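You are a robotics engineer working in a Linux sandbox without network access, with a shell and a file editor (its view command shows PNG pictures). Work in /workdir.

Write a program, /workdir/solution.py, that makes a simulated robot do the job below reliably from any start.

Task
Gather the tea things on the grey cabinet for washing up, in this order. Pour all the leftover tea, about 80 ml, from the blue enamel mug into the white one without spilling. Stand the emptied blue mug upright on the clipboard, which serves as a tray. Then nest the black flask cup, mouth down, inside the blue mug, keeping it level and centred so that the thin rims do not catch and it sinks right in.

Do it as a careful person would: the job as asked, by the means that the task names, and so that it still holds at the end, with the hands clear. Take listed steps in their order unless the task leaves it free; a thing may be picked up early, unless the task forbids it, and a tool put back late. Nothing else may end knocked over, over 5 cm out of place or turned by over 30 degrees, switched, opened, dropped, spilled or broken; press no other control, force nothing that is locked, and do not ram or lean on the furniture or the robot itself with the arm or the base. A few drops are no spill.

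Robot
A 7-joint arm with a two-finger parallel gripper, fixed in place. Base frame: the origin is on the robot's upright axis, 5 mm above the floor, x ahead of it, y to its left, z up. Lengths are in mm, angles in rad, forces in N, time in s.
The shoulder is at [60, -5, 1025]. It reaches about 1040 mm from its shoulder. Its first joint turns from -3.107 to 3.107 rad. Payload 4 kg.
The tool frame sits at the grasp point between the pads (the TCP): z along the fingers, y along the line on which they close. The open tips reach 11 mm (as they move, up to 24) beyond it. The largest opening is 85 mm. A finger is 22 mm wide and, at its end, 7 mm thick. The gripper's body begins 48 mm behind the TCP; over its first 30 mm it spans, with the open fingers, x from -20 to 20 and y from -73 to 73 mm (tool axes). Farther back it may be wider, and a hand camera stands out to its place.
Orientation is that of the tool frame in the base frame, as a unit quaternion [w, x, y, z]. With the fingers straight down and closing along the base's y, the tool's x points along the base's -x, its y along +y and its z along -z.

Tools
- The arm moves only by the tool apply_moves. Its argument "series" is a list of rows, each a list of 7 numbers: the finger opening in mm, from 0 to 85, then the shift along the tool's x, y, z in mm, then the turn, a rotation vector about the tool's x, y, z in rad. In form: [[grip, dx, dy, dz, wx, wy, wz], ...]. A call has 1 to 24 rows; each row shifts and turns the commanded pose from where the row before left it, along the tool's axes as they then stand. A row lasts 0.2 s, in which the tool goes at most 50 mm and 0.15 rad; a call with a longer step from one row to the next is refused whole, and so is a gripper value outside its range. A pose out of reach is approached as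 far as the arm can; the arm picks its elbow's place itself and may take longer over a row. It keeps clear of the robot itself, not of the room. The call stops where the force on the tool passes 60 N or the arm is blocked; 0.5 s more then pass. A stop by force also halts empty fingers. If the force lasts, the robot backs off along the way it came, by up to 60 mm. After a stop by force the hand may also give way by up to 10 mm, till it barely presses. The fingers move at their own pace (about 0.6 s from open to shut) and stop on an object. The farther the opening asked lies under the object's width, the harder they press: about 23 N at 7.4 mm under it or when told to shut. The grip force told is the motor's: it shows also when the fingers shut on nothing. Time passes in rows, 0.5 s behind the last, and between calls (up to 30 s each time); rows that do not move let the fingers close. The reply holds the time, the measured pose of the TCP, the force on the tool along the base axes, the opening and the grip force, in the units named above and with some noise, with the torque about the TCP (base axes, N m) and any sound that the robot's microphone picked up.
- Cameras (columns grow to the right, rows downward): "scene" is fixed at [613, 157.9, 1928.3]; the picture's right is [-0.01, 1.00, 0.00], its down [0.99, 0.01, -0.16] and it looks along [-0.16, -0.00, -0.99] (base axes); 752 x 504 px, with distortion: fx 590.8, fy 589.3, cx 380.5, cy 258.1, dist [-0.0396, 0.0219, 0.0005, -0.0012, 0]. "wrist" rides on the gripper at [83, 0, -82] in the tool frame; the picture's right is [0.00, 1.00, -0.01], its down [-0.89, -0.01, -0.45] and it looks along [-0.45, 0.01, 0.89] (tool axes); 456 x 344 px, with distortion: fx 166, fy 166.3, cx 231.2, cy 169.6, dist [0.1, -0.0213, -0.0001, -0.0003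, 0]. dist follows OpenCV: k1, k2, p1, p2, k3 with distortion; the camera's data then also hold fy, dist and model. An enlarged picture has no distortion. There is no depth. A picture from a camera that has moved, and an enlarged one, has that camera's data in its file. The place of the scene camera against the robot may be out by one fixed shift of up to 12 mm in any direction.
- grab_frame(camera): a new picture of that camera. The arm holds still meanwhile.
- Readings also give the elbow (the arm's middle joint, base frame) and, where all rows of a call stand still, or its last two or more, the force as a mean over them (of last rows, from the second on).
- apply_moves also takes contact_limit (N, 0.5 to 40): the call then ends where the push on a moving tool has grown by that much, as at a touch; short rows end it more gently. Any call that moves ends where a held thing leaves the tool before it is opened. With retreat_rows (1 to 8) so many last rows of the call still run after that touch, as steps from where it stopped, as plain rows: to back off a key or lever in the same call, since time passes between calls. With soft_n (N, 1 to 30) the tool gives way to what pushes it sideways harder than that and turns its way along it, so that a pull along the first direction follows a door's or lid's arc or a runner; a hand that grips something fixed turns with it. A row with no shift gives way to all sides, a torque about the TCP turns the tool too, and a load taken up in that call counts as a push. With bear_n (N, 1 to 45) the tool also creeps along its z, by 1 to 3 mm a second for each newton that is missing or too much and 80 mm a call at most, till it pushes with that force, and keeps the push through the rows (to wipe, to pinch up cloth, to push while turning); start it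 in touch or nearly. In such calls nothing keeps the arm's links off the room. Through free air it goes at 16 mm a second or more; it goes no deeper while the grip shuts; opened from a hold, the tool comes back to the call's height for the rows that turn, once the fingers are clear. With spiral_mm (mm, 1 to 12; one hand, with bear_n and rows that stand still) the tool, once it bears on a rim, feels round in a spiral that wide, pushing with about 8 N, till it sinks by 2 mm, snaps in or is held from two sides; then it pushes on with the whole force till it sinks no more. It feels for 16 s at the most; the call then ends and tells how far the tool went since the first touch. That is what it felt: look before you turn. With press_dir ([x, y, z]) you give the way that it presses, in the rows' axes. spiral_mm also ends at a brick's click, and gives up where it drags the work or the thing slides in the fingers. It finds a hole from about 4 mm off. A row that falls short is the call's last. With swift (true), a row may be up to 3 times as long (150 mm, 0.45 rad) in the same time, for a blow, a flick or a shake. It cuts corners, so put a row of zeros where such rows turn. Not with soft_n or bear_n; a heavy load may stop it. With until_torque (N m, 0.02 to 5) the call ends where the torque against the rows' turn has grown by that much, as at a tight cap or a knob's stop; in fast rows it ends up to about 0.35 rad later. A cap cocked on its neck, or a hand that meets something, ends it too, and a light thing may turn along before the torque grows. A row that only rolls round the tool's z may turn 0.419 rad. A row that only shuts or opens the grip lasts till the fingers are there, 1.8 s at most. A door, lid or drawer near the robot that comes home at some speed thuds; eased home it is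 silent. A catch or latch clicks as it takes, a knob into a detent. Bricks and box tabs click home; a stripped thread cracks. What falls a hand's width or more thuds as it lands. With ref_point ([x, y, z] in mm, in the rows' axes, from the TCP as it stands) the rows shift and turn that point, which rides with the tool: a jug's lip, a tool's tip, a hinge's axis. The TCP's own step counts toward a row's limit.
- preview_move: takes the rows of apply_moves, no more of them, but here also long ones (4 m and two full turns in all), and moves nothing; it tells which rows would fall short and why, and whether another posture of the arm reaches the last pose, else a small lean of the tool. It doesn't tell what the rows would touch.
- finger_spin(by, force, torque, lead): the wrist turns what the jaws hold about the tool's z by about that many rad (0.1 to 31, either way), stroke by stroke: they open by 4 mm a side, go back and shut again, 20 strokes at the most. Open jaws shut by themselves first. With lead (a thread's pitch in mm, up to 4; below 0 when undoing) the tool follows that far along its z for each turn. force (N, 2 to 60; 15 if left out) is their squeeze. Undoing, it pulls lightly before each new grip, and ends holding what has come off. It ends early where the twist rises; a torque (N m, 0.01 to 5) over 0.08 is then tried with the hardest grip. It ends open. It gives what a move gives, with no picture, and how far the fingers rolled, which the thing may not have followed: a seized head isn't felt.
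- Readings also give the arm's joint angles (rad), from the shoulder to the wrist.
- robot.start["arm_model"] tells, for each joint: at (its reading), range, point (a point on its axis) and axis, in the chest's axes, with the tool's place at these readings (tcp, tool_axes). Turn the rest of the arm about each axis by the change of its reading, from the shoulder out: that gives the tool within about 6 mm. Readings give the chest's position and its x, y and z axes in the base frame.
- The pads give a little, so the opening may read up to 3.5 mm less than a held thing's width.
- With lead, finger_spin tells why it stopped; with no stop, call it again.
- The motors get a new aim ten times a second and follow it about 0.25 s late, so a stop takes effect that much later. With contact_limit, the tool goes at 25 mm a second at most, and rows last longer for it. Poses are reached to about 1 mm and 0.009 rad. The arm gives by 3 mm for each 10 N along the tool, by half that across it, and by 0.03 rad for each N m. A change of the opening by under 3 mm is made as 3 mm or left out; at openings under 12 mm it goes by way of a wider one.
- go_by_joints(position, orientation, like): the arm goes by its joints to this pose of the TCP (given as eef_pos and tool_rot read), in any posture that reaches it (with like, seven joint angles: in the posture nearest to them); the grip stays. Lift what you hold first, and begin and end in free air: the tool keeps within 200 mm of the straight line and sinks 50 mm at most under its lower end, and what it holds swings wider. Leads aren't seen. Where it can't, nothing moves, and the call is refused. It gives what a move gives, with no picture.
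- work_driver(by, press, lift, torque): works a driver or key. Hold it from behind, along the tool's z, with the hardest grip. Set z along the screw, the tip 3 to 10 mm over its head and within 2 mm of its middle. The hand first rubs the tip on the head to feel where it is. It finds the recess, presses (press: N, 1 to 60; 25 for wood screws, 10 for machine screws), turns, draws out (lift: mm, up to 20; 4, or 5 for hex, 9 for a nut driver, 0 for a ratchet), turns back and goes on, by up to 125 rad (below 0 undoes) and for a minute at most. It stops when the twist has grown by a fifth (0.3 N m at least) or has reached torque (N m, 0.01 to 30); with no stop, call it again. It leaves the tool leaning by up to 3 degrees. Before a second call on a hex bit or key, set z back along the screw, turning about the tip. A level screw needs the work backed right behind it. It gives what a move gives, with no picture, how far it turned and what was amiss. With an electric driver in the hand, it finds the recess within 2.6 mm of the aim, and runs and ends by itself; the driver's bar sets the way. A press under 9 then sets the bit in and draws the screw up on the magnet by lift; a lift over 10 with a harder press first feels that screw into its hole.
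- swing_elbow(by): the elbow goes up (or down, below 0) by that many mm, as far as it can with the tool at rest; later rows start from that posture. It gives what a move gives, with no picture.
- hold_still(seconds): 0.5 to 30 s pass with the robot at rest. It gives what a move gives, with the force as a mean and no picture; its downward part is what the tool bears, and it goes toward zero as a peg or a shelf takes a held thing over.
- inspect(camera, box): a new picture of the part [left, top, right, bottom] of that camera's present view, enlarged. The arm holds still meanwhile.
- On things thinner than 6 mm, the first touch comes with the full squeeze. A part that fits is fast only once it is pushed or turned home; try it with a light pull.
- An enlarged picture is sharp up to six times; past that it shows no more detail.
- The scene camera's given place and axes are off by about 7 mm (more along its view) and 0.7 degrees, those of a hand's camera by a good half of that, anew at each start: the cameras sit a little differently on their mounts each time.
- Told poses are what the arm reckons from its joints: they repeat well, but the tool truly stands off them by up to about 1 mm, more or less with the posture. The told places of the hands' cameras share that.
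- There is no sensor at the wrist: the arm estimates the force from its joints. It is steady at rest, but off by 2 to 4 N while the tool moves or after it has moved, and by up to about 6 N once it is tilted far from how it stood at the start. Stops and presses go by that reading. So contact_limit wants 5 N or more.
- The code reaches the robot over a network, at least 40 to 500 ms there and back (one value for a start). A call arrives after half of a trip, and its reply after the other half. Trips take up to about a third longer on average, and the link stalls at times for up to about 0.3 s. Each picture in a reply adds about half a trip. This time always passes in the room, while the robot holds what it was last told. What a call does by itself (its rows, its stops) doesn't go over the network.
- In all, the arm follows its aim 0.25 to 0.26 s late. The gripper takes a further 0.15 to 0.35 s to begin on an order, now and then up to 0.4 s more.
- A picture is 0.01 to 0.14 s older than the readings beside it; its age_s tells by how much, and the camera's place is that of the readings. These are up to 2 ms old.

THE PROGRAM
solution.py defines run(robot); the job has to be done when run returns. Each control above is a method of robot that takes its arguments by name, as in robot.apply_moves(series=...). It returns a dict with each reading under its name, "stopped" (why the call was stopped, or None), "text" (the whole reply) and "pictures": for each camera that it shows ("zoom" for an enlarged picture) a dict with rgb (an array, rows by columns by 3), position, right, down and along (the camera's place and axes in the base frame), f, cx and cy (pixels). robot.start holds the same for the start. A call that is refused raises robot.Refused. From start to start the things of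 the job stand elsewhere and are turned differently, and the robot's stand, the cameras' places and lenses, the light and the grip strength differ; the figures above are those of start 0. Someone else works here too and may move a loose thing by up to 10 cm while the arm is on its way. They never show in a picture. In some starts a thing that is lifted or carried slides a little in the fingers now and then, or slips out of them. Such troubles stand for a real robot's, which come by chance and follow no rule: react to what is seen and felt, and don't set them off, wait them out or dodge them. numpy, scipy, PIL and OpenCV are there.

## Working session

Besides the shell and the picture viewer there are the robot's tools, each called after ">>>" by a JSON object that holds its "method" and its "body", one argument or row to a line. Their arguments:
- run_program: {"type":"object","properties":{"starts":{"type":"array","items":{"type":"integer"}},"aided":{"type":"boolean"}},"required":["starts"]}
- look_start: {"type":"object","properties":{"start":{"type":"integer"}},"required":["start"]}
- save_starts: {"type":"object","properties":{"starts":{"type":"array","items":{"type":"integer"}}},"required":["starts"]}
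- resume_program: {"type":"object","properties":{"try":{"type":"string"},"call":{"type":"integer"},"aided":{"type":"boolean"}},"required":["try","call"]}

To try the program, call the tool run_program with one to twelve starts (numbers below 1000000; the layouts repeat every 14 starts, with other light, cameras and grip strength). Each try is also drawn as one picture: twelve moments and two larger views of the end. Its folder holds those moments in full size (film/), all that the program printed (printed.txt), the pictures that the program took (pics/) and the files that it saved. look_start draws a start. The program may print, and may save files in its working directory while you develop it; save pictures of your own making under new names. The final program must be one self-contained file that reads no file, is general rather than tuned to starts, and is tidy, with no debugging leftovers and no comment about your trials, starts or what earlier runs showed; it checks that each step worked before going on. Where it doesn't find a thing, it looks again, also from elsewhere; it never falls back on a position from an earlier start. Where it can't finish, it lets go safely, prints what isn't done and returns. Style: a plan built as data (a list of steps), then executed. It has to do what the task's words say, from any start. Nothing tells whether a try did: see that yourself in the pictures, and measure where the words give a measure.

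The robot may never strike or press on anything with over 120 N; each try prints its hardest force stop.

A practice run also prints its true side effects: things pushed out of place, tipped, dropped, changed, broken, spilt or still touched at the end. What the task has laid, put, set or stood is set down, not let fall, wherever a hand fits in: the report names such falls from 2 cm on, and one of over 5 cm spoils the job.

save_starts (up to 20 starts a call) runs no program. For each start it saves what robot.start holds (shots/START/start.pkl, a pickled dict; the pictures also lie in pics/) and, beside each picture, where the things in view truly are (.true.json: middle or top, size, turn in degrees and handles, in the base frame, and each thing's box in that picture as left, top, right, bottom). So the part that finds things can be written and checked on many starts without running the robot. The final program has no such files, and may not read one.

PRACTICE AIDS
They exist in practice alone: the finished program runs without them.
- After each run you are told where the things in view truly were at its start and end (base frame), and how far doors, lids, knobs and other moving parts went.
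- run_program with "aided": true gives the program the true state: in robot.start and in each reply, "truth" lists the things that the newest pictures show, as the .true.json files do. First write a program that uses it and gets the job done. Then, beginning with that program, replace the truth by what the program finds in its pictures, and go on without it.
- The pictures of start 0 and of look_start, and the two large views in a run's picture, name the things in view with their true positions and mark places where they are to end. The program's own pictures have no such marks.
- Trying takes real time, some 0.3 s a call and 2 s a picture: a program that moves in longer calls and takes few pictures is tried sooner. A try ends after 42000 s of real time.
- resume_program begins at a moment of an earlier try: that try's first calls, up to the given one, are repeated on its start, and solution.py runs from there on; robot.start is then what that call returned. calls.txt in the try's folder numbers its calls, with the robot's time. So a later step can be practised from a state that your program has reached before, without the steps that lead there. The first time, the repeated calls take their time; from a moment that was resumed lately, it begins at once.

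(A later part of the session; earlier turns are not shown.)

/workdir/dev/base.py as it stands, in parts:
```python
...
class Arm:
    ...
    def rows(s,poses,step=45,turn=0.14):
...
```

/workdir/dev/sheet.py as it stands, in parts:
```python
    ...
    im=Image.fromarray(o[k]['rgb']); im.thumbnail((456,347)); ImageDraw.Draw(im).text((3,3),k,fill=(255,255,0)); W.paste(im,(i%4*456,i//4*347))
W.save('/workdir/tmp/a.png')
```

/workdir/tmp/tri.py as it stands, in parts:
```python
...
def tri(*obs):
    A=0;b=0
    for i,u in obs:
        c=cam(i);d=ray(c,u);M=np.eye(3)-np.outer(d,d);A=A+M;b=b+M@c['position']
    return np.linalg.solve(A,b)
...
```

```bash
cd /workdir && mkdir -p src && cat > src/a_head.py <<'EOF'
"""Pour the tea into the white mug, stand the blue mug on the clipboard, nest the cup in it.

Lengths are in mm, angles in rad, poses are 4 x 4 matrices in the base frame. The frame of a
mug or of the cup lies in the middle of its upper end, with z up and x toward a mug's handle.
"""
from dataclasses import dataclass
from itertools import product
from typing import Callable

import cv2
import numpy as np
from scipy.optimize import least_squares
from scipy.spatial.transform import Rotation

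DEG = np.pi / 180
UP = np.array([0.0, 0.0, 1.0])

# Nominal shapes of the things.
RIM_RADIUS, RIM_BEAD, MUG_RADIUS, MUG_HEIGHT, MUG_FLOOR = 42.0, 2.0, 44.0, 80.0, 4.0
HANDLE = np.array([[50, -10], [56, -9], [62, -11], [67, -14], [71, -20], [74, -30],
                   [68, -46], [54, -58]], float)  # radius and height along the strap
CUP_RADIUS, CUP_SHOULDER, CUP_FILLET, CUP_HEIGHT = 37.0, 27.5, 7.0, 66.5
FLASK_RADIUS, FLASK_HEIGHT = 38.0, 255.0
PAPER_SIZE, BOARD_THICKNESS = np.array([210.0, 290.0]), 4.5
CABINET_SIZE, CABINET_HEIGHT = np.array([444.0, 738.0]), 900.0


class Trouble(Exception):
    """A step has not worked."""


# ---------------------------------------------------------------- geometry

def unit(v):
    return v / np.maximum(np.linalg.norm(v, axis=-1, keepdims=True), 1e-9)


def wrap(angle):
    return (angle + np.pi) % (2 * np.pi) - np.pi


def heading(azimuth):
    return np.stack([np.cos(azimuth), np.sin(azimuth), np.zeros_like(azimuth)], -1)


def around(count):
    return np.arange(count) * 2 * np.pi / count


def apart(a, b):
    """Level distance between points."""
    return np.linalg.norm((a - b)[..., :2], axis=-1)


def shift(offset):
    offset = np.asarray(offset, float)
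    pose = np.tile(np.eye(4), offset.shape[:-1] + (1, 1))
    pose[..., :3, 3] = offset
    return pose


def turn(vector):
    vector = np.asarray(vector, float)
    pose = np.tile(np.eye(4), (vector.size // 3, 1, 1))
    pose[:, :3, :3] = Rotation.from_rotvec(vector.reshape(-1, 3)).as_matrix()
    return pose.reshape(vector.shape[:-1] + (4, 4))


def yaw(angle):
    return turn(np.multiply.outer(angle, UP))


def pitch(angle):
    return turn(np.multiply.outer(angle, [0.0, 1.0, 0.0]))


def place(pose):
    return pose[..., :3, 3]


def rotation(pose):
    return Rotation.from_matrix(pose[..., :3, :3]).as_rotvec()


def bearing(pose):
    """Azimuth of the x axis, read off the y axis so that pitching does not change it."""
    return np.arctan2(-pose[..., 0, 1], pose[..., 1, 1])


def tilt(pose):
    return np.arccos(np.clip(pose[..., 2, 2], -1, 1))


def carried(pose, points):
    """Points given in the frame of a pose (or of many), in the base frame."""
    return points @ np.swapaxes(pose[..., :3, :3], -1, -2) + place(pose)[..., None, :]


def grid(centre, reach, step):
    """A level square of points; x grows along its rows."""
    ticks = np.arange(-round(reach / step), round(reach / step) + 1) * float(step)
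    x, y = np.meshgrid(ticks, ticks)
    return centre + np.stack([x, y, 0 * x], -1)


@dataclass
class Rectangle:
    pose: np.ndarray
    size: np.ndarray

    def depth(self, points):
        """How far inside the nearest edge the points lie."""
        local = (points - place(self.pose)) @ self.pose[:3, :2]
        return np.min(self.size / 2 - np.abs(local), -1)


EOF
cat > src/b_vision.py <<'EOF'
# ---------------------------------------------------------------- pictures

class View:
    """A picture with its camera; `error` is the shift and turn of the camera on its mount."""

    def __init__(self, picture, error):
        self.rgb = picture["rgb"].astype(np.float32)
        self.size = np.array(self.rgb.shape[1::-1])
        self.told = shift(picture["position"])
        self.told[:3, :3] = np.column_stack([picture[k] for k in ("right", "down", "along")])
        self.focal = np.array([picture["f"], picture.get("fy", picture["f"])])
        self.centre = np.array([picture["cx"], picture["cy"]])
        self.distortion = picture.get("dist", np.zeros(5))
        self.tone = np.log(cv2.GaussianBlur(self.rgb, (0, 0), 0.8) + 25)
        self.light = self.tone.mean(-1)
        self.blue = self.tone[..., 2] - self.tone[..., 0]
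        self.correct(error)

    def correct(self, error):
        self.pose = self.told @ shift(error[:3]) @ turn(error[3:])
        self.eye = place(self.pose)

    def project(self, points):
        x, y, z = np.moveaxis((points - self.eye) @ self.pose[:3, :3], -1, 0)
        x, y = x / np.maximum(z, 1), y / np.maximum(z, 1)
        k1, k2, p1, p2, k3 = self.distortion
        r2 = x * x + y * y
        gain = 1 + r2 * (k1 + r2 * (k2 + r2 * k3))
        bent = np.stack([x * gain + 2 * p1 * x * y + p2 * (r2 + 2 * x * x),
                         y * gain + 2 * p2 * x * y + p1 * (r2 + 2 * y * y)], -1)
        return np.where(((z > 1) & (r2 < 3))[..., None], bent * self.focal + self.centre, -1e4)

    def inside(self, pixels):
        return np.all((pixels >= 1) & (pixels <= self.size - 2), -1)

    def at(self, image, points, outside=0.0):
        return sample(image, self.project(points), outside)


def sample(image, pixels, outside=0.0):
    table = pixels.reshape(len(pixels), -1, 2).astype(np.float32)
    values = cv2.remap(image, table, None, cv2.INTER_LINEAR, borderValue=(outside,) * 4)
    return values.reshape(pixels.shape[:-1] + image.shape[2:])


def slopes(image):
    return [cv2.Sobel(image, cv2.CV_32F, *order, scale=1 / 8) for order in ((1, 0), (0, 1))]


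def edge_field(tone, faint=0.012):
    """Edge normals as doubled angles; their length is near 1 wherever an edge is clear."""
    gx, gy = slopes(tone)
    xx, yy, xy = (gx * gx).mean(-1), (gy * gy).mean(-1), (gx * gy).mean(-1)
    return np.nan_to_num(np.dstack([xx - yy, 2 * xy]) / (xx + yy + faint ** 2)[..., None])


# ---------------------------------------------------------------- outlines of round things

def ring_outline(eye, height, radius, bead, count):
    """Points and outward normals where rays from the eye graze a ring with a round section."""
    radial = heading(around(count))
    core = radial * radius + UP * height
    normals = unit(np.cross(np.cross(UP, radial), eye[..., None, :] - core))
    return core + bead * normals, normals


def rim_outline(eye, count, radius=RIM_RADIUS):
    """The edge between a mug's dark rim and its white inside, in the mug's frame."""
    return ring_outline(eye, -RIM_BEAD, radius, -RIM_BEAD, count)


def cup_outline(eye, count):
    """The silhouette of the cup standing mouth down, in the cup's frame."""
    top, top_normals = ring_outline(eye, -CUP_FILLET, CUP_SHOULDER, CUP_FILLET, count)
    foot, foot_normals = ring_outline(eye, -CUP_HEIGHT, CUP_RADIUS, 0, count)
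    taper = (CUP_RADIUS - CUP_SHOULDER - CUP_FILLET) / (CUP_HEIGHT - CUP_FILLET)
    toward = np.arctan2(eye[..., 1:2], eye[..., :1])
    grazing = (CUP_RADIUS - taper * (eye[..., 2] + CUP_HEIGHT)) / (apart(eye, 0) + 1e-6)
    half = np.arccos(np.clip(grazing, -1, 1))[..., None]
    near = (np.abs(wrap(around(count) - toward)) < half)[..., None]
    heights = np.tile(np.linspace(4, CUP_HEIGHT - CUP_FILLET - 4, count // 8), 2)[:, None]
    side_normals = heading(toward + half * np.repeat([-1, 1], count // 8))
    sides = side_normals * (CUP_RADIUS - taper * heights) + UP * (heights - CUP_HEIGHT)
    return (np.concatenate([np.where(near, foot, top), sides], -2),
            np.concatenate([np.where(near, foot_normals, top_normals), side_normals], -2))


def drawn(view, outline, pose, count):
    """Pixels and picture normals of a thing's outline at a pose (or at many)."""
    eye = np.einsum("...i,...ij->...j", view.eye - place(pose), pose[..., :3, :3])
    points, normals = outline(eye, count)
    along = unit(np.cross(eye[..., None, :] - points, normals))
    pixels = view.project(carried(pose, points))
    tangents = unit(view.project(carried(pose, points + 0.2 * along)) - pixels)
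    return pixels, tangents[..., ::-1] * [-1, 1]


def search(view, outline, centre, reach, step, count=1):
    """The places of an upright thing round a centre whose outlines best meet edges."""
    places = grid(centre, reach, step)
    pixels, normals = drawn(view, outline, shift(places), 40)
    spacing = step * view.focal[0] / np.linalg.norm(centre - view.eye)
    edges = cv2.GaussianBlur(edge_field(view.tone), (0, 0), max(0.3, 0.35 * spacing))
    found, (nx, ny) = sample(edges, pixels), np.moveaxis(normals, -1, 0)
    score = np.mean(found[..., 0] * (nx * nx - ny * ny) + found[..., 1] * 2 * nx * ny, -1)
    best = []
    for _ in range(count):
        best.append(places[np.unravel_index(score.argmax(), score.shape)])
        search.scores.append(score.max())
        score[apart(places, best[-1]) < 30] = -1
    return best
search.scores=[]


def find_rectangle(view, centre, reach, sizes, bright, holding=()):
    """The level rectangle whose sides best meet edges, and the share of them that does."""
    step = 3
    places = grid(centre, reach, step)
    tone = view.at(view.tone, places, np.nan)
    if bright:
        field = np.nan_to_num(np.dstack(slopes(tone.mean(-1))))
        field /= np.sqrt((field ** 2).sum(-1, keepdims=True) + 0.12 ** 2)
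    else:
        field = edge_field(tone, 0.02)
    middle, ticks = len(places) // 2, places[0, :, 0] - centre[0]
    best, best_score = None, -np.inf
    for degrees in np.arange(0, 180, 1.0):
        matrix = cv2.getRotationMatrix2D((middle, middle), degrees, 1)
        turned = cv2.warpAffine(field, matrix, field.shape[:2])
        frame = shift(centre) @ yaw(degrees * DEG)
        if bright:
            across, along = np.moveaxis(turned @ frame[:2, :2].astype(np.float32), -1, 0)
        else:
            across = turned @ heading(2 * degrees * DEG)[:2].astype(np.float32)
            across, along = np.maximum(across, 0) ** 3, np.maximum(-across, 0) ** 3
        for size in sizes:
            w, h = np.round(size / step / 2).astype(int)
            a, b = cv2.blur(across, (1, 2 * h + 1)), cv2.blur(along, (2 * w + 1, 1))
            far = np.roll(a, -w, 1) + np.roll(b, -h, 0)
            score = (np.roll(a, w, 1) + np.roll(b, h, 0) + (-far if bright else far)) / 4
            allowed = np.abs(ticks)[:, None] < reach - size / 2
            for point in holding:
                allowed &= np.abs(ticks[:, None] - (point - centre) @ frame[:3, :2]) < size / 2 - 25
            score *= np.outer(allowed[:, 1], allowed[:, 0])
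            if score.max() > best_score:
                row, column = np.unravel_index(score.argmax(), score.shape)
                best = Rectangle(frame @ shift([ticks[column], ticks[row], 0]), size)
                best_score = score.max()
    return best, best_score


EOF
cat > dev/t1.py <<'EOF'
import pickle,json,time,sys
exec(open('/workdir/src/a_head.py').read()+open('/workdir/src/b_vision.py').read())
from PIL import Image
np.set_printoptions(precision=2,suppress=True,linewidth=200)
def truth(i):
    T=json.load(open(f'/workdir/shots/{i%14}/pics/000_scene.true.json'))['things']
    def axis(t):
        p=np.array(t['centre'])-15*heading(t['yaw']*DEG); p[2]=t['foot_top_z'][1]; return p
    return axis(T[0]),axis(T[1]),np.array(T[2]['centre']),np.array(T[3]['centre'])+33*UP,T
if __name__=='__main__':
  ims=[]
  for i in range(int(sys.argv[1]),int(sys.argv[2])):
    s=pickle.load(open(f'/workdir/shots/{i}/start.pkl','rb')); v=View(s['pictures']['scene'],np.zeros(6))
    B,W,K,C,T=truth(i)
    centre=v.eye+v.pose[:3,2]*(900-v.eye[2])/v.pose[2,2]
    t=time.time(); search.scores=[]
    m=search(v,rim_outline,centre+80*UP,540,3,4); ms=np.array(search.scores); search.scores=[]
    c=search(v,cup_outline,centre+66*UP,540,3,4); cs=np.array(search.scores); t1=time.time()
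    p,ps=find_rectangle(v,centre+5*UP,660,[PAPER_SIZE*k for k in np.arange(.9,1.11,.02)],True); t2=time.time()
    cab,cabs=find_rectangle(v,centre,750,[CABINET_SIZE*k for k in (.98,.99,1,1.01,1.02)],False,[B,W,K]); t3=time.time()
    lab=lambda x:'B' if apart(x,B)<25 else 'W' if apart(x,W)<25 else 'C' if apart(x,C)<25 else '-'
    print(i,''.join(map(lab,m)),ms,''.join(map(lab,c)),cs,'paper %.2f d%.0f a%.0f k%.3f'%(ps,apart(place(p.pose),K),wrap(2*(bearing(p.pose)-T[2]['yaw']*DEG))/2/DEG,p.size[0]/T[2]['size'][0]),'cab %.2f'%cabs,place(cab.pose)[:2].round(),round(bearing(cab.pose)/DEG),round(cab.size[0]),'t %.1f %.1f %.1f'%(t1-t,t2-t1,t3-t2))
    im=s['pictures']['scene']['rgb'].copy()
    for r in (p,cab):
        cv2.polylines(im,[v.project(carried(r.pose,np.array([[1,1,0],[1,-1,0],[-1,-1,0],[-1,1,0]])*[*r.size/2,0])).astype(np.int32)],True,(255,0,0),2)
    ims.append(cv2.resize(im,(376,252)))
  while len(ims)%5: ims.append(ims[0]*0)
  Image.fromarray(np.vstack([np.hstack(ims[k:k+5]) for k in range(0,len(ims),5)])).save(f'/workdir/tmp/r{sys.argv[1]}.png')
EOF
export OMP_NUM_THREADS=1; (python3 dev/t1.py 0 20 > tmp/o1 2>&1 & python3 dev/t1.py 20 40 > tmp/o2 2>&1; wait); cat tmp/o1 tmp/o2
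```

```text
0 BW-C [0.85 0.74 0.6  0.51] BWC- [0.85 0.76 0.71 0.59] paper 0.80 d19 a0 k0.922 cab 0.52 [547. 234.] 49 448 t 4.7 2.1 2.2
1 BW-- [0.85 0.77 0.45 0.43] BWC- [0.76 0.71 0.62 0.47] paper 0.85 d24 a-1 k0.951 cab 0.42 [614. 214.] 45 453 t 4.1 2.0 2.2
2 BWC- [0.87 0.8  0.57 0.43] BWC- [0.83 0.65 0.65 0.55] paper 0.47 d13 a1 k0.947 cab 0.46 [419. 331.] 48 435 t 4.0 2.2 2.1
3 BWC- [0.88 0.81 0.56 0.53] BWC- [0.93 0.73 0.66 0.62] paper 0.81 d15 a0 k0.954 cab 0.26 [516. 233.] 46 453 t 3.9 2.0 2.1
4 BW-- [0.86 0.65 0.58 0.52] BB-- [0.67 0.6  0.53 0.51] paper 0.80 d8 a-1 k0.953 cab 0.36 [556. 279.] 47 444 t 4.4 2.2 2.1
5 BW-- [0.89 0.84 0.53 0.43] B-WC [0.78 0.67 0.67 0.65] paper 0.86 d25 a0 k0.913 cab 0.55 [517. 308.] 51 440 t 4.5 2.1 2.3
6 BW-- [0.8  0.75 0.65 0.57] B-WC [0.83 0.68 0.64 0.6 ] paper 0.81 d7 a0 k0.933 cab 0.40 [545. 264.] 49 448 t 4.1 2.1 2.0
7 BCW- [0.89 0.77 0.76 0.48] BCW- [0.95 0.82 0.77 0.57] paper 0.78 d4 a0 k0.946 cab 0.51 [574. 191.] 47 448 t 3.8 2.1 2.1
8 B-W- [0.84 0.77 0.75 0.71] WB-C [0.8  0.78 0.75 0.73] paper 0.83 d32 a1 k0.912 cab 0.53 [581. 204.] 49 440 t 4.2 2.1 2.0
9 BCWB [0.83 0.71 0.7  0.54] C--B [0.72 0.7  0.59 0.59] paper 0.64 d5 a0 k0.947 cab 0.37 [556. 262.] 50 435 t 4.2 2.1 2.1
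10 BW-C [0.87 0.78 0.67 0.61] BC-- [0.87 0.71 0.66 0.65] paper 0.79 d18 a0 k0.917 cab 0.49 [ 526. -212.] 7 444 t 4.2 2.2 2.1
11 BWC- [0.85 0.8  0.58 0.51] WBC- [0.89 0.88 0.67 0.56] paper 0.77 d14 a-1 k0.941 cab 0.42 [508. 201.] 41 444 t 4.1 2.1 2.1
12 BWC- [0.87 0.66 0.62 0.54] BC-W [0.72 0.62 0.62 0.55] paper 0.76 d18 a-1 k0.950 cab 0.34 [ 521. -189.] 5 453 t 4.1 2.2 2.2
13 BWC- [0.86 0.84 0.6  0.51] BWC- [0.78 0.77 0.68 0.59] paper 0.82 d6 a1 k0.953 cab 0.52 [552. 302.] 52 453 t 4.2 2.1 2.1
14 BW-- [0.82 0.71 0.54 0.53] BCW- [0.73 0.66 0.55 0.54] paper 0.76 d27 a0 k0.922 cab 0.45 [549. 218.] 48 444 t 4.0 1.9 2.1
15 BWC- [0.86 0.79 0.65 0.57] BCW- [0.84 0.76 0.68 0.56] paper 0.79 d12 a-1 k0.951 cab 0.44 [625. 200.] 44 453 t 4.0 2.2 2.2
16 BWC- [0.86 0.77 0.71 0.55] WBC- [0.92 0.81 0.69 0.47] paper 0.64 d17 a-1 k0.930 cab 0.43 [416. 306.] 47 448 t 4.0 2.2 2.2
17 BWC- [0.92 0.77 0.65 0.56] BCW- [0.96 0.81 0.79 0.61] paper 0.81 d15 a0 k0.954 cab 0.42 [509. 231.] 45 448 t 4.1 2.3 2.0
18 BW-- [0.88 0.87 0.55 0.48] -CB- [0.74 0.68 0.66 0.63] paper 0.73 d26 a-1 k0.914 cab 0.50 [534. 260.] 47 440 t 3.8 2.2 2.2
19 BW-C [0.85 0.79 0.64 0.53] BWC- [0.85 0.79 0.61 0.59] paper 0.81 d7 a0 k0.931 cab 0.43 [537. 324.] 50 444 t 4.3 2.0 2.0
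20 BW-- [0.85 0.81 0.59 0.54] BCW- [0.94 0.77 0.71 0.56] paper 0.83 d12 a0 k0.933 cab 0.45 [550. 245.] 48 453 t 4.7 2.2 2.2
21 BW-- [0.83 0.71 0.7  0.59] CBBW [0.83 0.65 0.65 0.61] paper 0.76 d7 a1 k0.927 cab 0.49 [570. 192.] 48 444 t 4.2 2.1 2.1
22 B--- [0.81 0.66 0.55 0.53] BCW- [0.77 0.67 0.62 0.53] paper 0.80 d24 a-1 k0.931 cab 0.42 [570. 220.] 48 448 t 3.9 2.0 2.0
23 B-WB [0.83 0.8  0.71 0.64] CWB- [0.8  0.71 0.6  0.59] paper 0.73 d20 a1 k0.930 cab 0.58 [556. 278.] 51 453 t 4.0 2.1 2.1
24 BWC- [0.88 0.74 0.57 0.54] BWC- [0.98 0.77 0.69 0.6 ] paper 0.73 d10 a-1 k0.917 cab 0.47 [ 524. -199.] 6 444 t 4.4 2.2 2.2
25 BW-C [0.86 0.72 0.47 0.47] BWC- [0.84 0.7  0.56 0.48] paper 0.78 d18 a0 k0.941 cab 0.38 [536. 187.] 42 453 t 4.3 2.0 2.1
26 BW-- [0.77 0.66 0.55 0.48] BCW- [0.68 0.62 0.6  0.55] paper 0.75 d14 a-1 k0.913 cab 0.33 [ 517. -169.] 5 440 t 4.3 2.1 2.0
27 WB-C [0.87 0.84 0.69 0.59] WBCB [0.78 0.73 0.69 0.6 ] paper 0.75 d7 a1 k0.953 cab 0.45 [561. 304.] 52 453 t 3.9 2.1 2.1
28 BWC- [0.84 0.73 0.59 0.5 ] CB-B [0.81 0.72 0.61 0.55] paper 0.76 d14 a1 k0.905 cab 0.39 [554. 239.] 49 448 t 4.2 2.1 2.1
29 BWC- [0.9  0.85 0.7  0.45] WBC- [0.93 0.86 0.65 0.52] paper 0.79 d10 a-1 k0.951 cab 0.55 [611. 189.] 44 453 t 4.2 2.2 2.2
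30 BW-- [0.83 0.78 0.64 0.6 ] CBWB [0.83 0.71 0.65 0.63] paper 0.76 d4 a0 k0.930 cab 0.51 [394. 334.] 47 444 t 4.2 2.1 2.0
31 BW-- [0.8  0.57 0.52 0.51] WBC- [0.66 0.64 0.61 0.57] paper 0.68 d23 a0 k0.917 cab 0.29 [501. 222.] 45 453 t 4.1 2.1 2.1
32 B--W [0.82 0.64 0.6  0.59] CBW- [0.81 0.71 0.6  0.58] paper 0.85 d8 a0 k0.953 cab 0.39 [567. 282.] 48 448 t 4.1 2.2 2.1
33 BW-C [0.78 0.72 0.65 0.61] -BWC [0.72 0.71 0.65 0.64] paper 0.83 d19 a1 k0.913 cab 0.48 [532. 305.] 52 440 t 4.2 2.1 2.0
34 BWC- [0.83 0.6  0.56 0.56] BBC- [0.7  0.66 0.66 0.63] paper 0.79 d8 a1 k0.916 cab 0.40 [555. 254.] 49 444 t 4.0 1.9 1.9
35 BWC- [0.83 0.76 0.71 0.48] BCW- [0.76 0.7  0.66 0.53] paper 0.80 d5 a0 k0.927 cab 0.39 [452. 298.] 47 444 t 4.1 2.1 2.2
36 BW-- [0.89 0.83 0.57 0.53] BWC- [0.8  0.74 0.74 0.57] paper 0.85 d14 a0 k0.931 cab 0.62 [585. 218.] 48 448 t 4.0 2.0 2.1
37 BWC- [0.88 0.74 0.63 0.6 ] BWC- [0.78 0.65 0.64 0.61] paper 0.74 d13 a-1 k0.930 cab 0.43 [569. 255.] 50 444 t 4.2 2.1 2.0
38 BWC- [0.86 0.68 0.57 0.49] BW-C [0.89 0.65 0.6  0.59] paper 0.71 d8 a-1 k0.917 cab 0.47 [ 517. -200.] 6 440 t 4.2 2.2 2.2
39 BW-- [0.83 0.68 0.52 0.52] BWC- [0.83 0.72 0.6  0.58] paper 0.76 d15 a0 k0.941 cab 0.44 [510. 203.] 42 444 t 4.7 2.0 2.2
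```

View /workdir/tmp/r20.png

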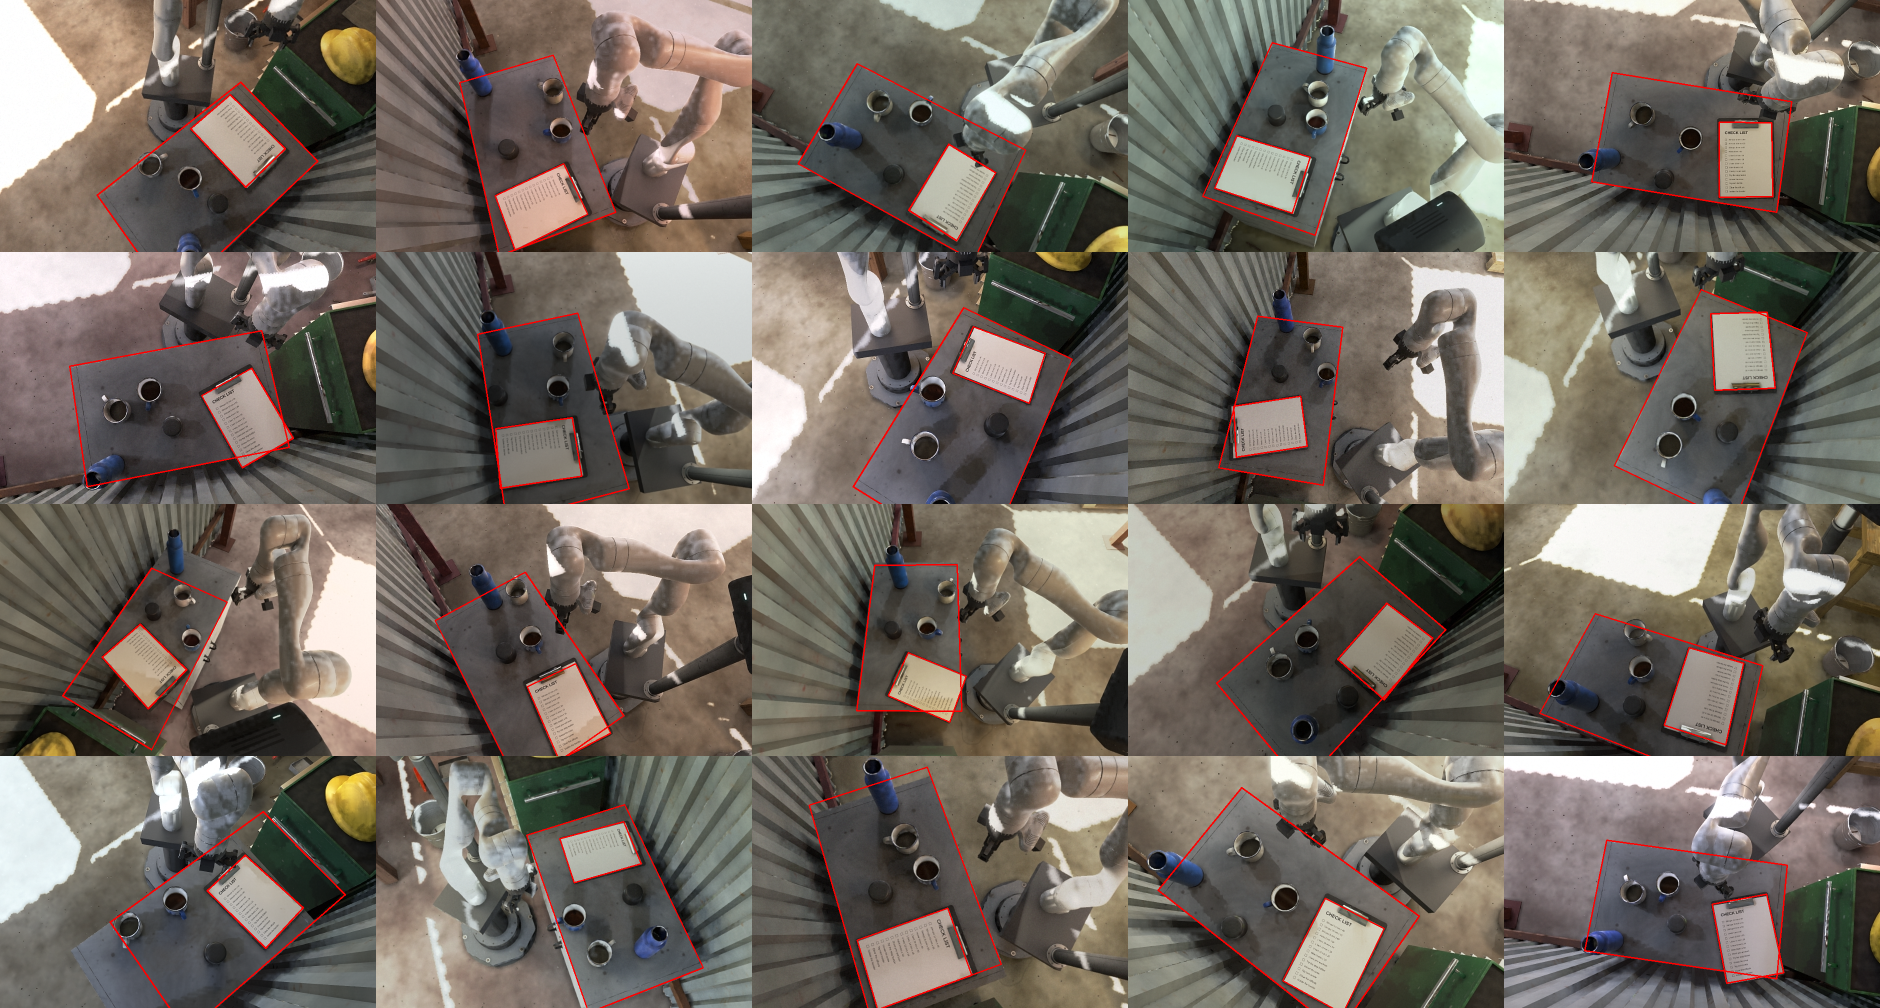

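```bash
cd /workdir && python3 - <<'EOF'
s=open('src/b_vision.py').read()
a=s.index('def rim_outline'); b=s.index('def cup_outline')
s=s[:a]+'''def rim_outline(eye, count, radius=RIM_RADIUS):
    """The edge from a mug's dark rim to its white inside, in the mug's frame."""
    points, normals = ring_outline(eye, -RIM_BEAD, radius, -RIM_BEAD, count)
    return points, -normals


'''+s[b:]
a=s.index('def search'); b=s.index('def find_rectangle')
s=s[:a]+'''def search(view, outline, centre, reach, step, count, allowed=None):
    """The places round a centre where an upright thing's outline best meets dark-to-light edges."""
    places = grid(centre, reach, step)
    pixels, normals = drawn(view, outline, shift(places), 32)
    spacing = step * view.focal[0] / np.linalg.norm(centre - view.eye)
    rise = np.dstack(slopes(view.light))
    rise /= np.sqrt((rise ** 2).sum(-1, keepdims=True) + FAINT[outline] ** 2)
    field = np.dstack([edge_field(view.tone, FAINT[outline]), rise])
    found = sample(cv2.GaussianBlur(field, (0, 0), max(0.3, 0.35 * spacing)), pixels)
    nx, ny = np.moveaxis(normals, -1, 0)
    score = (found * np.stack([nx * nx - ny * ny, 2 * nx * ny, nx, ny], -1)).sum(-1).mean(-1)
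    if allowed:
        score[~allowed(places)] = -2
    best = []
    for _ in range(count):
        best.append(places[np.unravel_index(score.argmax(), score.shape)])
        search.scores.append(score.max())
        score[apart(places, best[-1]) < 45] = -2
    return best
search.scores=[]
FAINT={rim_outline:.06,cup_outline:.012}


def find_flask(views, centre, reach):
    """The foot of the tall blue flask, from wide pictures that may each show a part of it."""
    places = grid(centre, reach, 5)
    score = np.zeros(places.shape[:2])
    for view in views:
        blue = np.clip((view.blue - np.median(view.blue) - 0.4) / 0.1, -1, 1)
        toward = unit((view.eye - places) * [1, 1, 0])
        aside = np.cross(UP, toward)
        for height, angle in product(range(20, 200, 25), (-60 * DEG, 0, 60 * DEG)):
            skin = FLASK_RADIUS * (np.cos(angle) * toward + np.sin(angle) * aside)
            score += view.at(blue, places + skin + UP * height)
        for angle in (-50 * DEG, 0, 50 * DEG):
            before = (FLASK_RADIUS + 6) * (np.cos(angle) * toward + np.sin(angle) * aside)
            score -= 1 + view.at(blue, places + before, -1)
    find_flask.score=score.max()
    return places[np.unravel_index(score.argmax(), score.shape)] if score.max() > 2.5 else None


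'''+s[b:]
s=s.replace("return pixels, tangents[..., ::-1] * [-1, 1]","return pixels, tangents[..., ::-1] * [-1, 1]")
open('src/b_vision.py','w').write(s)
EOF
cat > dev/t2.py <<'EOF'
from t1 import *
for i in range(int(sys.argv[1]),int(sys.argv[2])):
    s=pickle.load(open(f'/workdir/shots/{i}/start.pkl','rb')); v=View(s['pictures']['scene'],np.zeros(6)); w=View(s['pictures']['wrist'],np.zeros(6))
    B,W,K,C,T=truth(i)
    centre=v.eye+v.pose[:3,2]*(900-v.eye[2])/v.pose[2,2]
    search.scores=[]
    m=search(v,rim_outline,centre+80*UP,540,3,4); ms=np.array(search.scores); search.scores=[]
    F=find_flask([v],centre,600); fs=find_flask.score
    F2=find_flask([v,w],centre,600); fs2=find_flask.score
    cab,cabs=find_rectangle(v,centre,750,[CABINET_SIZE*k for k in (.98,.99,1,1.01,1.02)],False,[m[0],m[1],K]+([F] if F is not None else []))
    c=search(v,cup_outline,centre+66*UP,540,3,3,lambda p:(cab.depth(p)>15)&(apart(p,m[0])>70)&(apart(p,m[1])>70)); cs=np.array(search.scores); t1=time.time()
    lab=lambda x:'B' if apart(x,B)<35 else 'W' if apart(x,W)<35 else 'C' if apart(x,C)<35 else '-'
    print(i,i%14,''.join(map(lab,m)),ms,''.join(map(lab,c)),cs,place(cab.pose)[:2].round(),None if F is None else F[:2].round(),round(fs),None if F2 is None else F2[:2].round(),round(fs2))
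EOF
export OMP_NUM_THREADS=1; (python3 dev/t2.py 0 30 > tmp/o1 2>&1 & python3 dev/t2.py 30 60 > tmp/o2 2>&1; wait); cat tmp/o1 tmp/o2 | sort -k2,2n -k1,1n
```

```text
0 0 BW-- [1.16 0.82 0.64 0.61] C-- [1.29 0.81 0.75] [547. 234.] [843.  57.] 10 [848.  62.] 11
14 0 B-W- [1.1  0.69 0.67 0.64] C-W [1.39 1.15 1.09] [647. 121.] [837.  36.] 8 [857.  61.] 10
28 0 B--- [1.2  0.71 0.69 0.66] --- [-2. -2. -2.] [-216. -657.] [859.  63.] 10 [859.  63.] 15
42 0 B-W- [1.11 0.69 0.65 0.62] C-W [1.53 1.15 1.13] [629. 131.] [855.  50.] 10 [850.  65.] 15
56 0 BW-- [0.99 0.83 0.69 0.64] C-- [1.76 0.98 0.76] [543. 246.] [863.  82.] 10 [863.  82.] 10
1 1 BW-- [1.21 0.89 0.74 0.6 ] C-- [1.2  0.75 0.62] [614. 214.] None 2 [958.  44.] 8
15 1 BW-- [1.13 0.76 0.69 0.64] C-- [1.6  1.05 0.9 ] [635. 185.] [979.  41.] 11 [959.  46.] 14
29 1 BW-- [1.07 0.94 0.71 0.6 ] C-- [1.32 0.79 0.78] [611. 189.] [946.  25.] 12 [946.  40.] 13
43 1 BW-- [1.11 0.95 0.68 0.66] C-- [1.59 1.06 0.94] [616. 193.] [957.  58.] 16 [957.  58.] 18
57 1 BW-- [1.22 0.99 0.86 0.79] C-- [1.57 0.83 0.6 ] [634. 172.] None 0 [967.  39.] 12
2 2 BW-- [1.06 0.9  0.7  0.6 ] C-- [1.32 0.89 0.82] [541. 218.] [786. 138.] 8 [786. 133.] 12
16 2 BW-- [1.11 0.76 0.76 0.65] C-- [1.43 0.86 0.83] [539. 192.] [803.  91.] 5 [798.  91.] 9
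30 2 BW-- [1.07 0.81 0.67 0.67] C-- [1.73 1.2  0.92] [530. 208.] [785. 114.] 16 [785. 114.] 16
44 2 BW-- [1.3  0.94 0.61 0.59] C-- [1.18 0.85 0.81] [532. 216.] [785. 119.] 3 [795. 129.] 8
58 2 BW-- [1.2  0.76 0.7  0.66] C-- [1.25 1.08 1.06] [546. 212.] [804.  96.] 13 [784. 121.] 18
3 3 BW-- [1.13 0.85 0.53 0.52] C-- [1.28 1.18 1.04] [516. 233.] [731. -44.] 8 None 0
17 3 -BW- [1.03 0.97 0.72 0.69] CW- [1.43 1.33 1.19] [404.  92.] [734. -19.] 9 [744. -24.] 21
31 3 B--- [0.94 0.77 0.68 0.63] -WW [1.35 1.26 0.91] [349. 101.] [718. -42.] 10 [733. -27.] 23
45 3 BW-- [0.95 0.69 0.64 0.63] -C- [1.09 1.06 0.76] [500. 210.] [723. -51.] 9 [713. -41.] 6
59 3 BW-- [1.01 0.74 0.6  0.54] C-- [1.19 0.89 0.8 ] [512. 196.] [739. -54.] 9 [714. -39.] 8
4 4 BW-- [1.37 0.89 0.75 0.73] --- [0.97 0.94 0.86] [556. 279.] [790. 148.] 8 [790. 153.] 23
18 4 BW-- [1.09 0.92 0.68 0.62] C-- [1.4  0.84 0.76] [534. 260.] [766. 153.] 23 [766. 153.] 23
32 4 B--- [0.95 0.76 0.71 0.7 ] --- [-2. -2. -2.] [-274. -560.] [816. 155.] 18 [816. 155.] 27
46 4 BW-- [1.13 1.05 0.69 0.6 ] C-- [1.62 1.15 0.93] [571. 267.] [806. 166.] 20 [801. 156.] 23
5 5 BW-- [1.15 1.02 0.6  0.58] C-- [1.44 0.91 0.78] [517. 308.] [781. 253.] 18 None 0
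19 5 BW-- [1.32 1.2  0.84 0.66] C-- [1.34 1.11 0.78] [537. 324.] [806. 257.] 11 [806. 257.] 5
33 5 BW-- [1.32 0.9  0.82 0.67] -C- [1.5  1.2  0.92] [532. 305.] [792. 235.] 7 [792. 235.] 14
47 5 BW-- [1.11 0.76 0.72 0.56] C-- [1.36 1.32 1.07] [522. 344.] [796. 259.] 8 [796. 259.] 5
6 6 WB-- [1.18 1.14 0.75 0.71] C-- [1.2  1.14 0.88] [545. 264.] [806. 196.] 14 [806. 201.] 20
20 6 BW-- [1.02 0.93 0.66 0.63] C-- [1.51 0.82 0.79] [550. 245.] [814. 200.] 8 [814. 200.] 12
34 6 BW-- [1.3  0.93 0.72 0.63] C-- [1.49 1.23 1.01] [555. 254.] None 2 None 2
48 6 B-W- [1.02 0.81 0.73 0.64] WC- [1.59 1.49 1.14] [452. 135.] [789. 210.] 8 [789. 210.] 10
7 7 BW-- [1.03 0.78 0.72 0.65] C-- [1.75 0.88 0.62] [574. 191.] [886.  80.] 15 [886.  80.] 12
21 7 B--- [1.22 0.78 0.69 0.65] --- [-2. -2. -2.] [-268. -696.] [887.  79.] 11 [892.  74.] 20
35 7 BW-- [1.33 0.8  0.72 0.7 ] C-- [1.44 0.82 0.63] [452. 298.] None 0 [898.  80.] 4
49 7 B-W- [1.31 0.8  0.79 0.67] --- [-2. -2. -2.] [-351. -609.] [894.  86.] 10 [879.  56.] 10
8 8 BW-- [1.28 1.25 0.71 0.65] C-- [1.35 1.25 1.04] [581. 204.] [794.  88.] 20 [794.  88.] 13
22 8 B-W- [1.31 0.86 0.69 0.57] W-- [1.14 1.14 1.05] [483. 124.] [795.  86.] 9 [800.  86.] 15
36 8 B-W- [1.04 0.88 0.81 0.79] C-- [1.43 1.22 1.12] [419. 147.] [792. 110.] 18 [792. 110.] 24
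50 8 BW-- [0.94 0.8  0.63 0.63] C-- [1.18 1.06 0.83] [609. 221.] [821. 106.] 22 [821. 106.] 12
9 9 B--W [0.92 0.71 0.62 0.61] --- [-2. -2. -2.] [-343. -595.] [767.   5.] 7 [762.  15.] 11
23 9 BW-- [1.01 0.95 0.63 0.59] C-- [1.66 1.2  0.96] [556. 278.] [784.  44.] 7 [779.  44.] 12
37 9 BW-- [1.27 0.8  0.63 0.61] C-- [1.26 1.09 1.06] [569. 255.] [774.  25.] 13 [759.  40.] 15
51 9 BW-- [1.32 0.77 0.64 0.55] C-- [1.27 1.11 0.95] [539. 269.] [775.  14.] 10 None 0
10 10 BW-- [1.3  0.92 0.61 0.6 ] C-- [1.49 1.22 0.8 ] [ 526. -212.] [ 680. -519.] 9 [ 680. -529.] 6
24 10 BW-- [1.42 0.71 0.68 0.61] C-- [1.37 1.2  0.74] [ 524. -199.] [ 675. -501.] 9 [ 675. -501.] 14
38 10 BW-- [1.47 0.94 0.59 0.57] C-- [1.21 1.2  0.83] [ 517. -200.] [ 664. -495.] 9 None 0
52 10 WB-- [1.24 1.18 0.84 0.62] C-- [1.34 1.03 1.02] [ 524. -200.] [ 680. -494.] 6 [ 680. -494.] 3
11 11 BW-- [1.41 1.15 0.69 0.67] C-- [1.36 0.93 0.88] [508. 201.] [826. 107.] 8 [826. 107.] 10
25 11 BW-- [1.3  0.76 0.71 0.59] C-- [1.34 0.95 0.81] [536. 187.] [847.  98.] 5 [842. 103.] 6
39 11 BW-- [1.38 0.85 0.59 0.55] C-- [1.4  1.18 1.04] [510. 203.] [835. 100.] 10 [835. 100.] 23
53 11 BW-- [1.15 0.7  0.64 0.64] C-- [1.41 1.1  0.91] [514. 173.] [836.  75.] 9 [836.  75.] 9
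12 12 B--- [1.2  0.65 0.55 0.54] --- [-2. -2. -2.] [ -314. -1025.] [ 681. -480.] 8 None 2
26 12 B--- [1.25 0.75 0.65 0.58] -C- [1.25 1.19 1.1 ] [ 376. -158.] [ 666. -433.] 6 None 0
40 12 BW-- [1.34 1.13 0.83 0.65] -C- [1.52 1.09 0.87] [ 503. -205.] [ 646. -468.] 15 [ 646. -473.] 19
54 12 BW-- [1.2  1.03 0.74 0.69] C-- [1.23 1.15 0.75] [ 515. -188.] [ 679. -453.] 12 [ 679. -453.] 18
13 13 B-W- [0.94 0.77 0.77 0.56] WC- [1.66 1.39 0.93] [441. 264.] [820. 139.] 14 [825. 139.] 8
27 13 BW-- [1.01 0.99 0.72 0.63] C-- [1.37 1.07 0.85] [561. 304.] [812. 154.] 12 [812. 154.] 3
41 13 B-W- [1.22 0.79 0.74 0.7 ] --W [1.44 1.4  1.22] [508. 213.] [806. 144.] 8 [801. 149.] 9
55 13 BW-- [1.19 0.66 0.65 0.58] C-- [1.24 1.16 0.93] [565. 309.] [838. 148.] 13 [818. 158.] 23
```

```bash
cd /workdir && cat > dev/t3.py <<'EOF'
from t1 import *
rows=[[],[],[],[],[],[]]
ids=[14,28,42,17,31,4,32,33,48,21,49,22,9,12,26,41,34,45]
for n,i in enumerate(ids):
    s=pickle.load(open(f'/workdir/shots/{i}/start.pkl','rb')); v=View(s['pictures']['scene'],np.zeros(6))
    B,W,K,C,T=truth(i)
    for k,P in enumerate((B,W,C)):
        u=v.project(P[None])[0]
        im=cv2.getRectSubPix(v.rgb.astype(np.uint8),(100,100),tuple(u)); im=cv2.resize(im,(200,200),interpolation=cv2.INTER_CUBIC); cv2.putText(im,str(i),(2,12),0,.45,(255,255,0))
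        rows[k+3*(n//9)].append(im)
Image.fromarray(np.vstack([np.hstack(r) for r in rows])).save('/workdir/tmp/a.png')
EOF
python3 dev/t3.py
```

```text
(no output)
```

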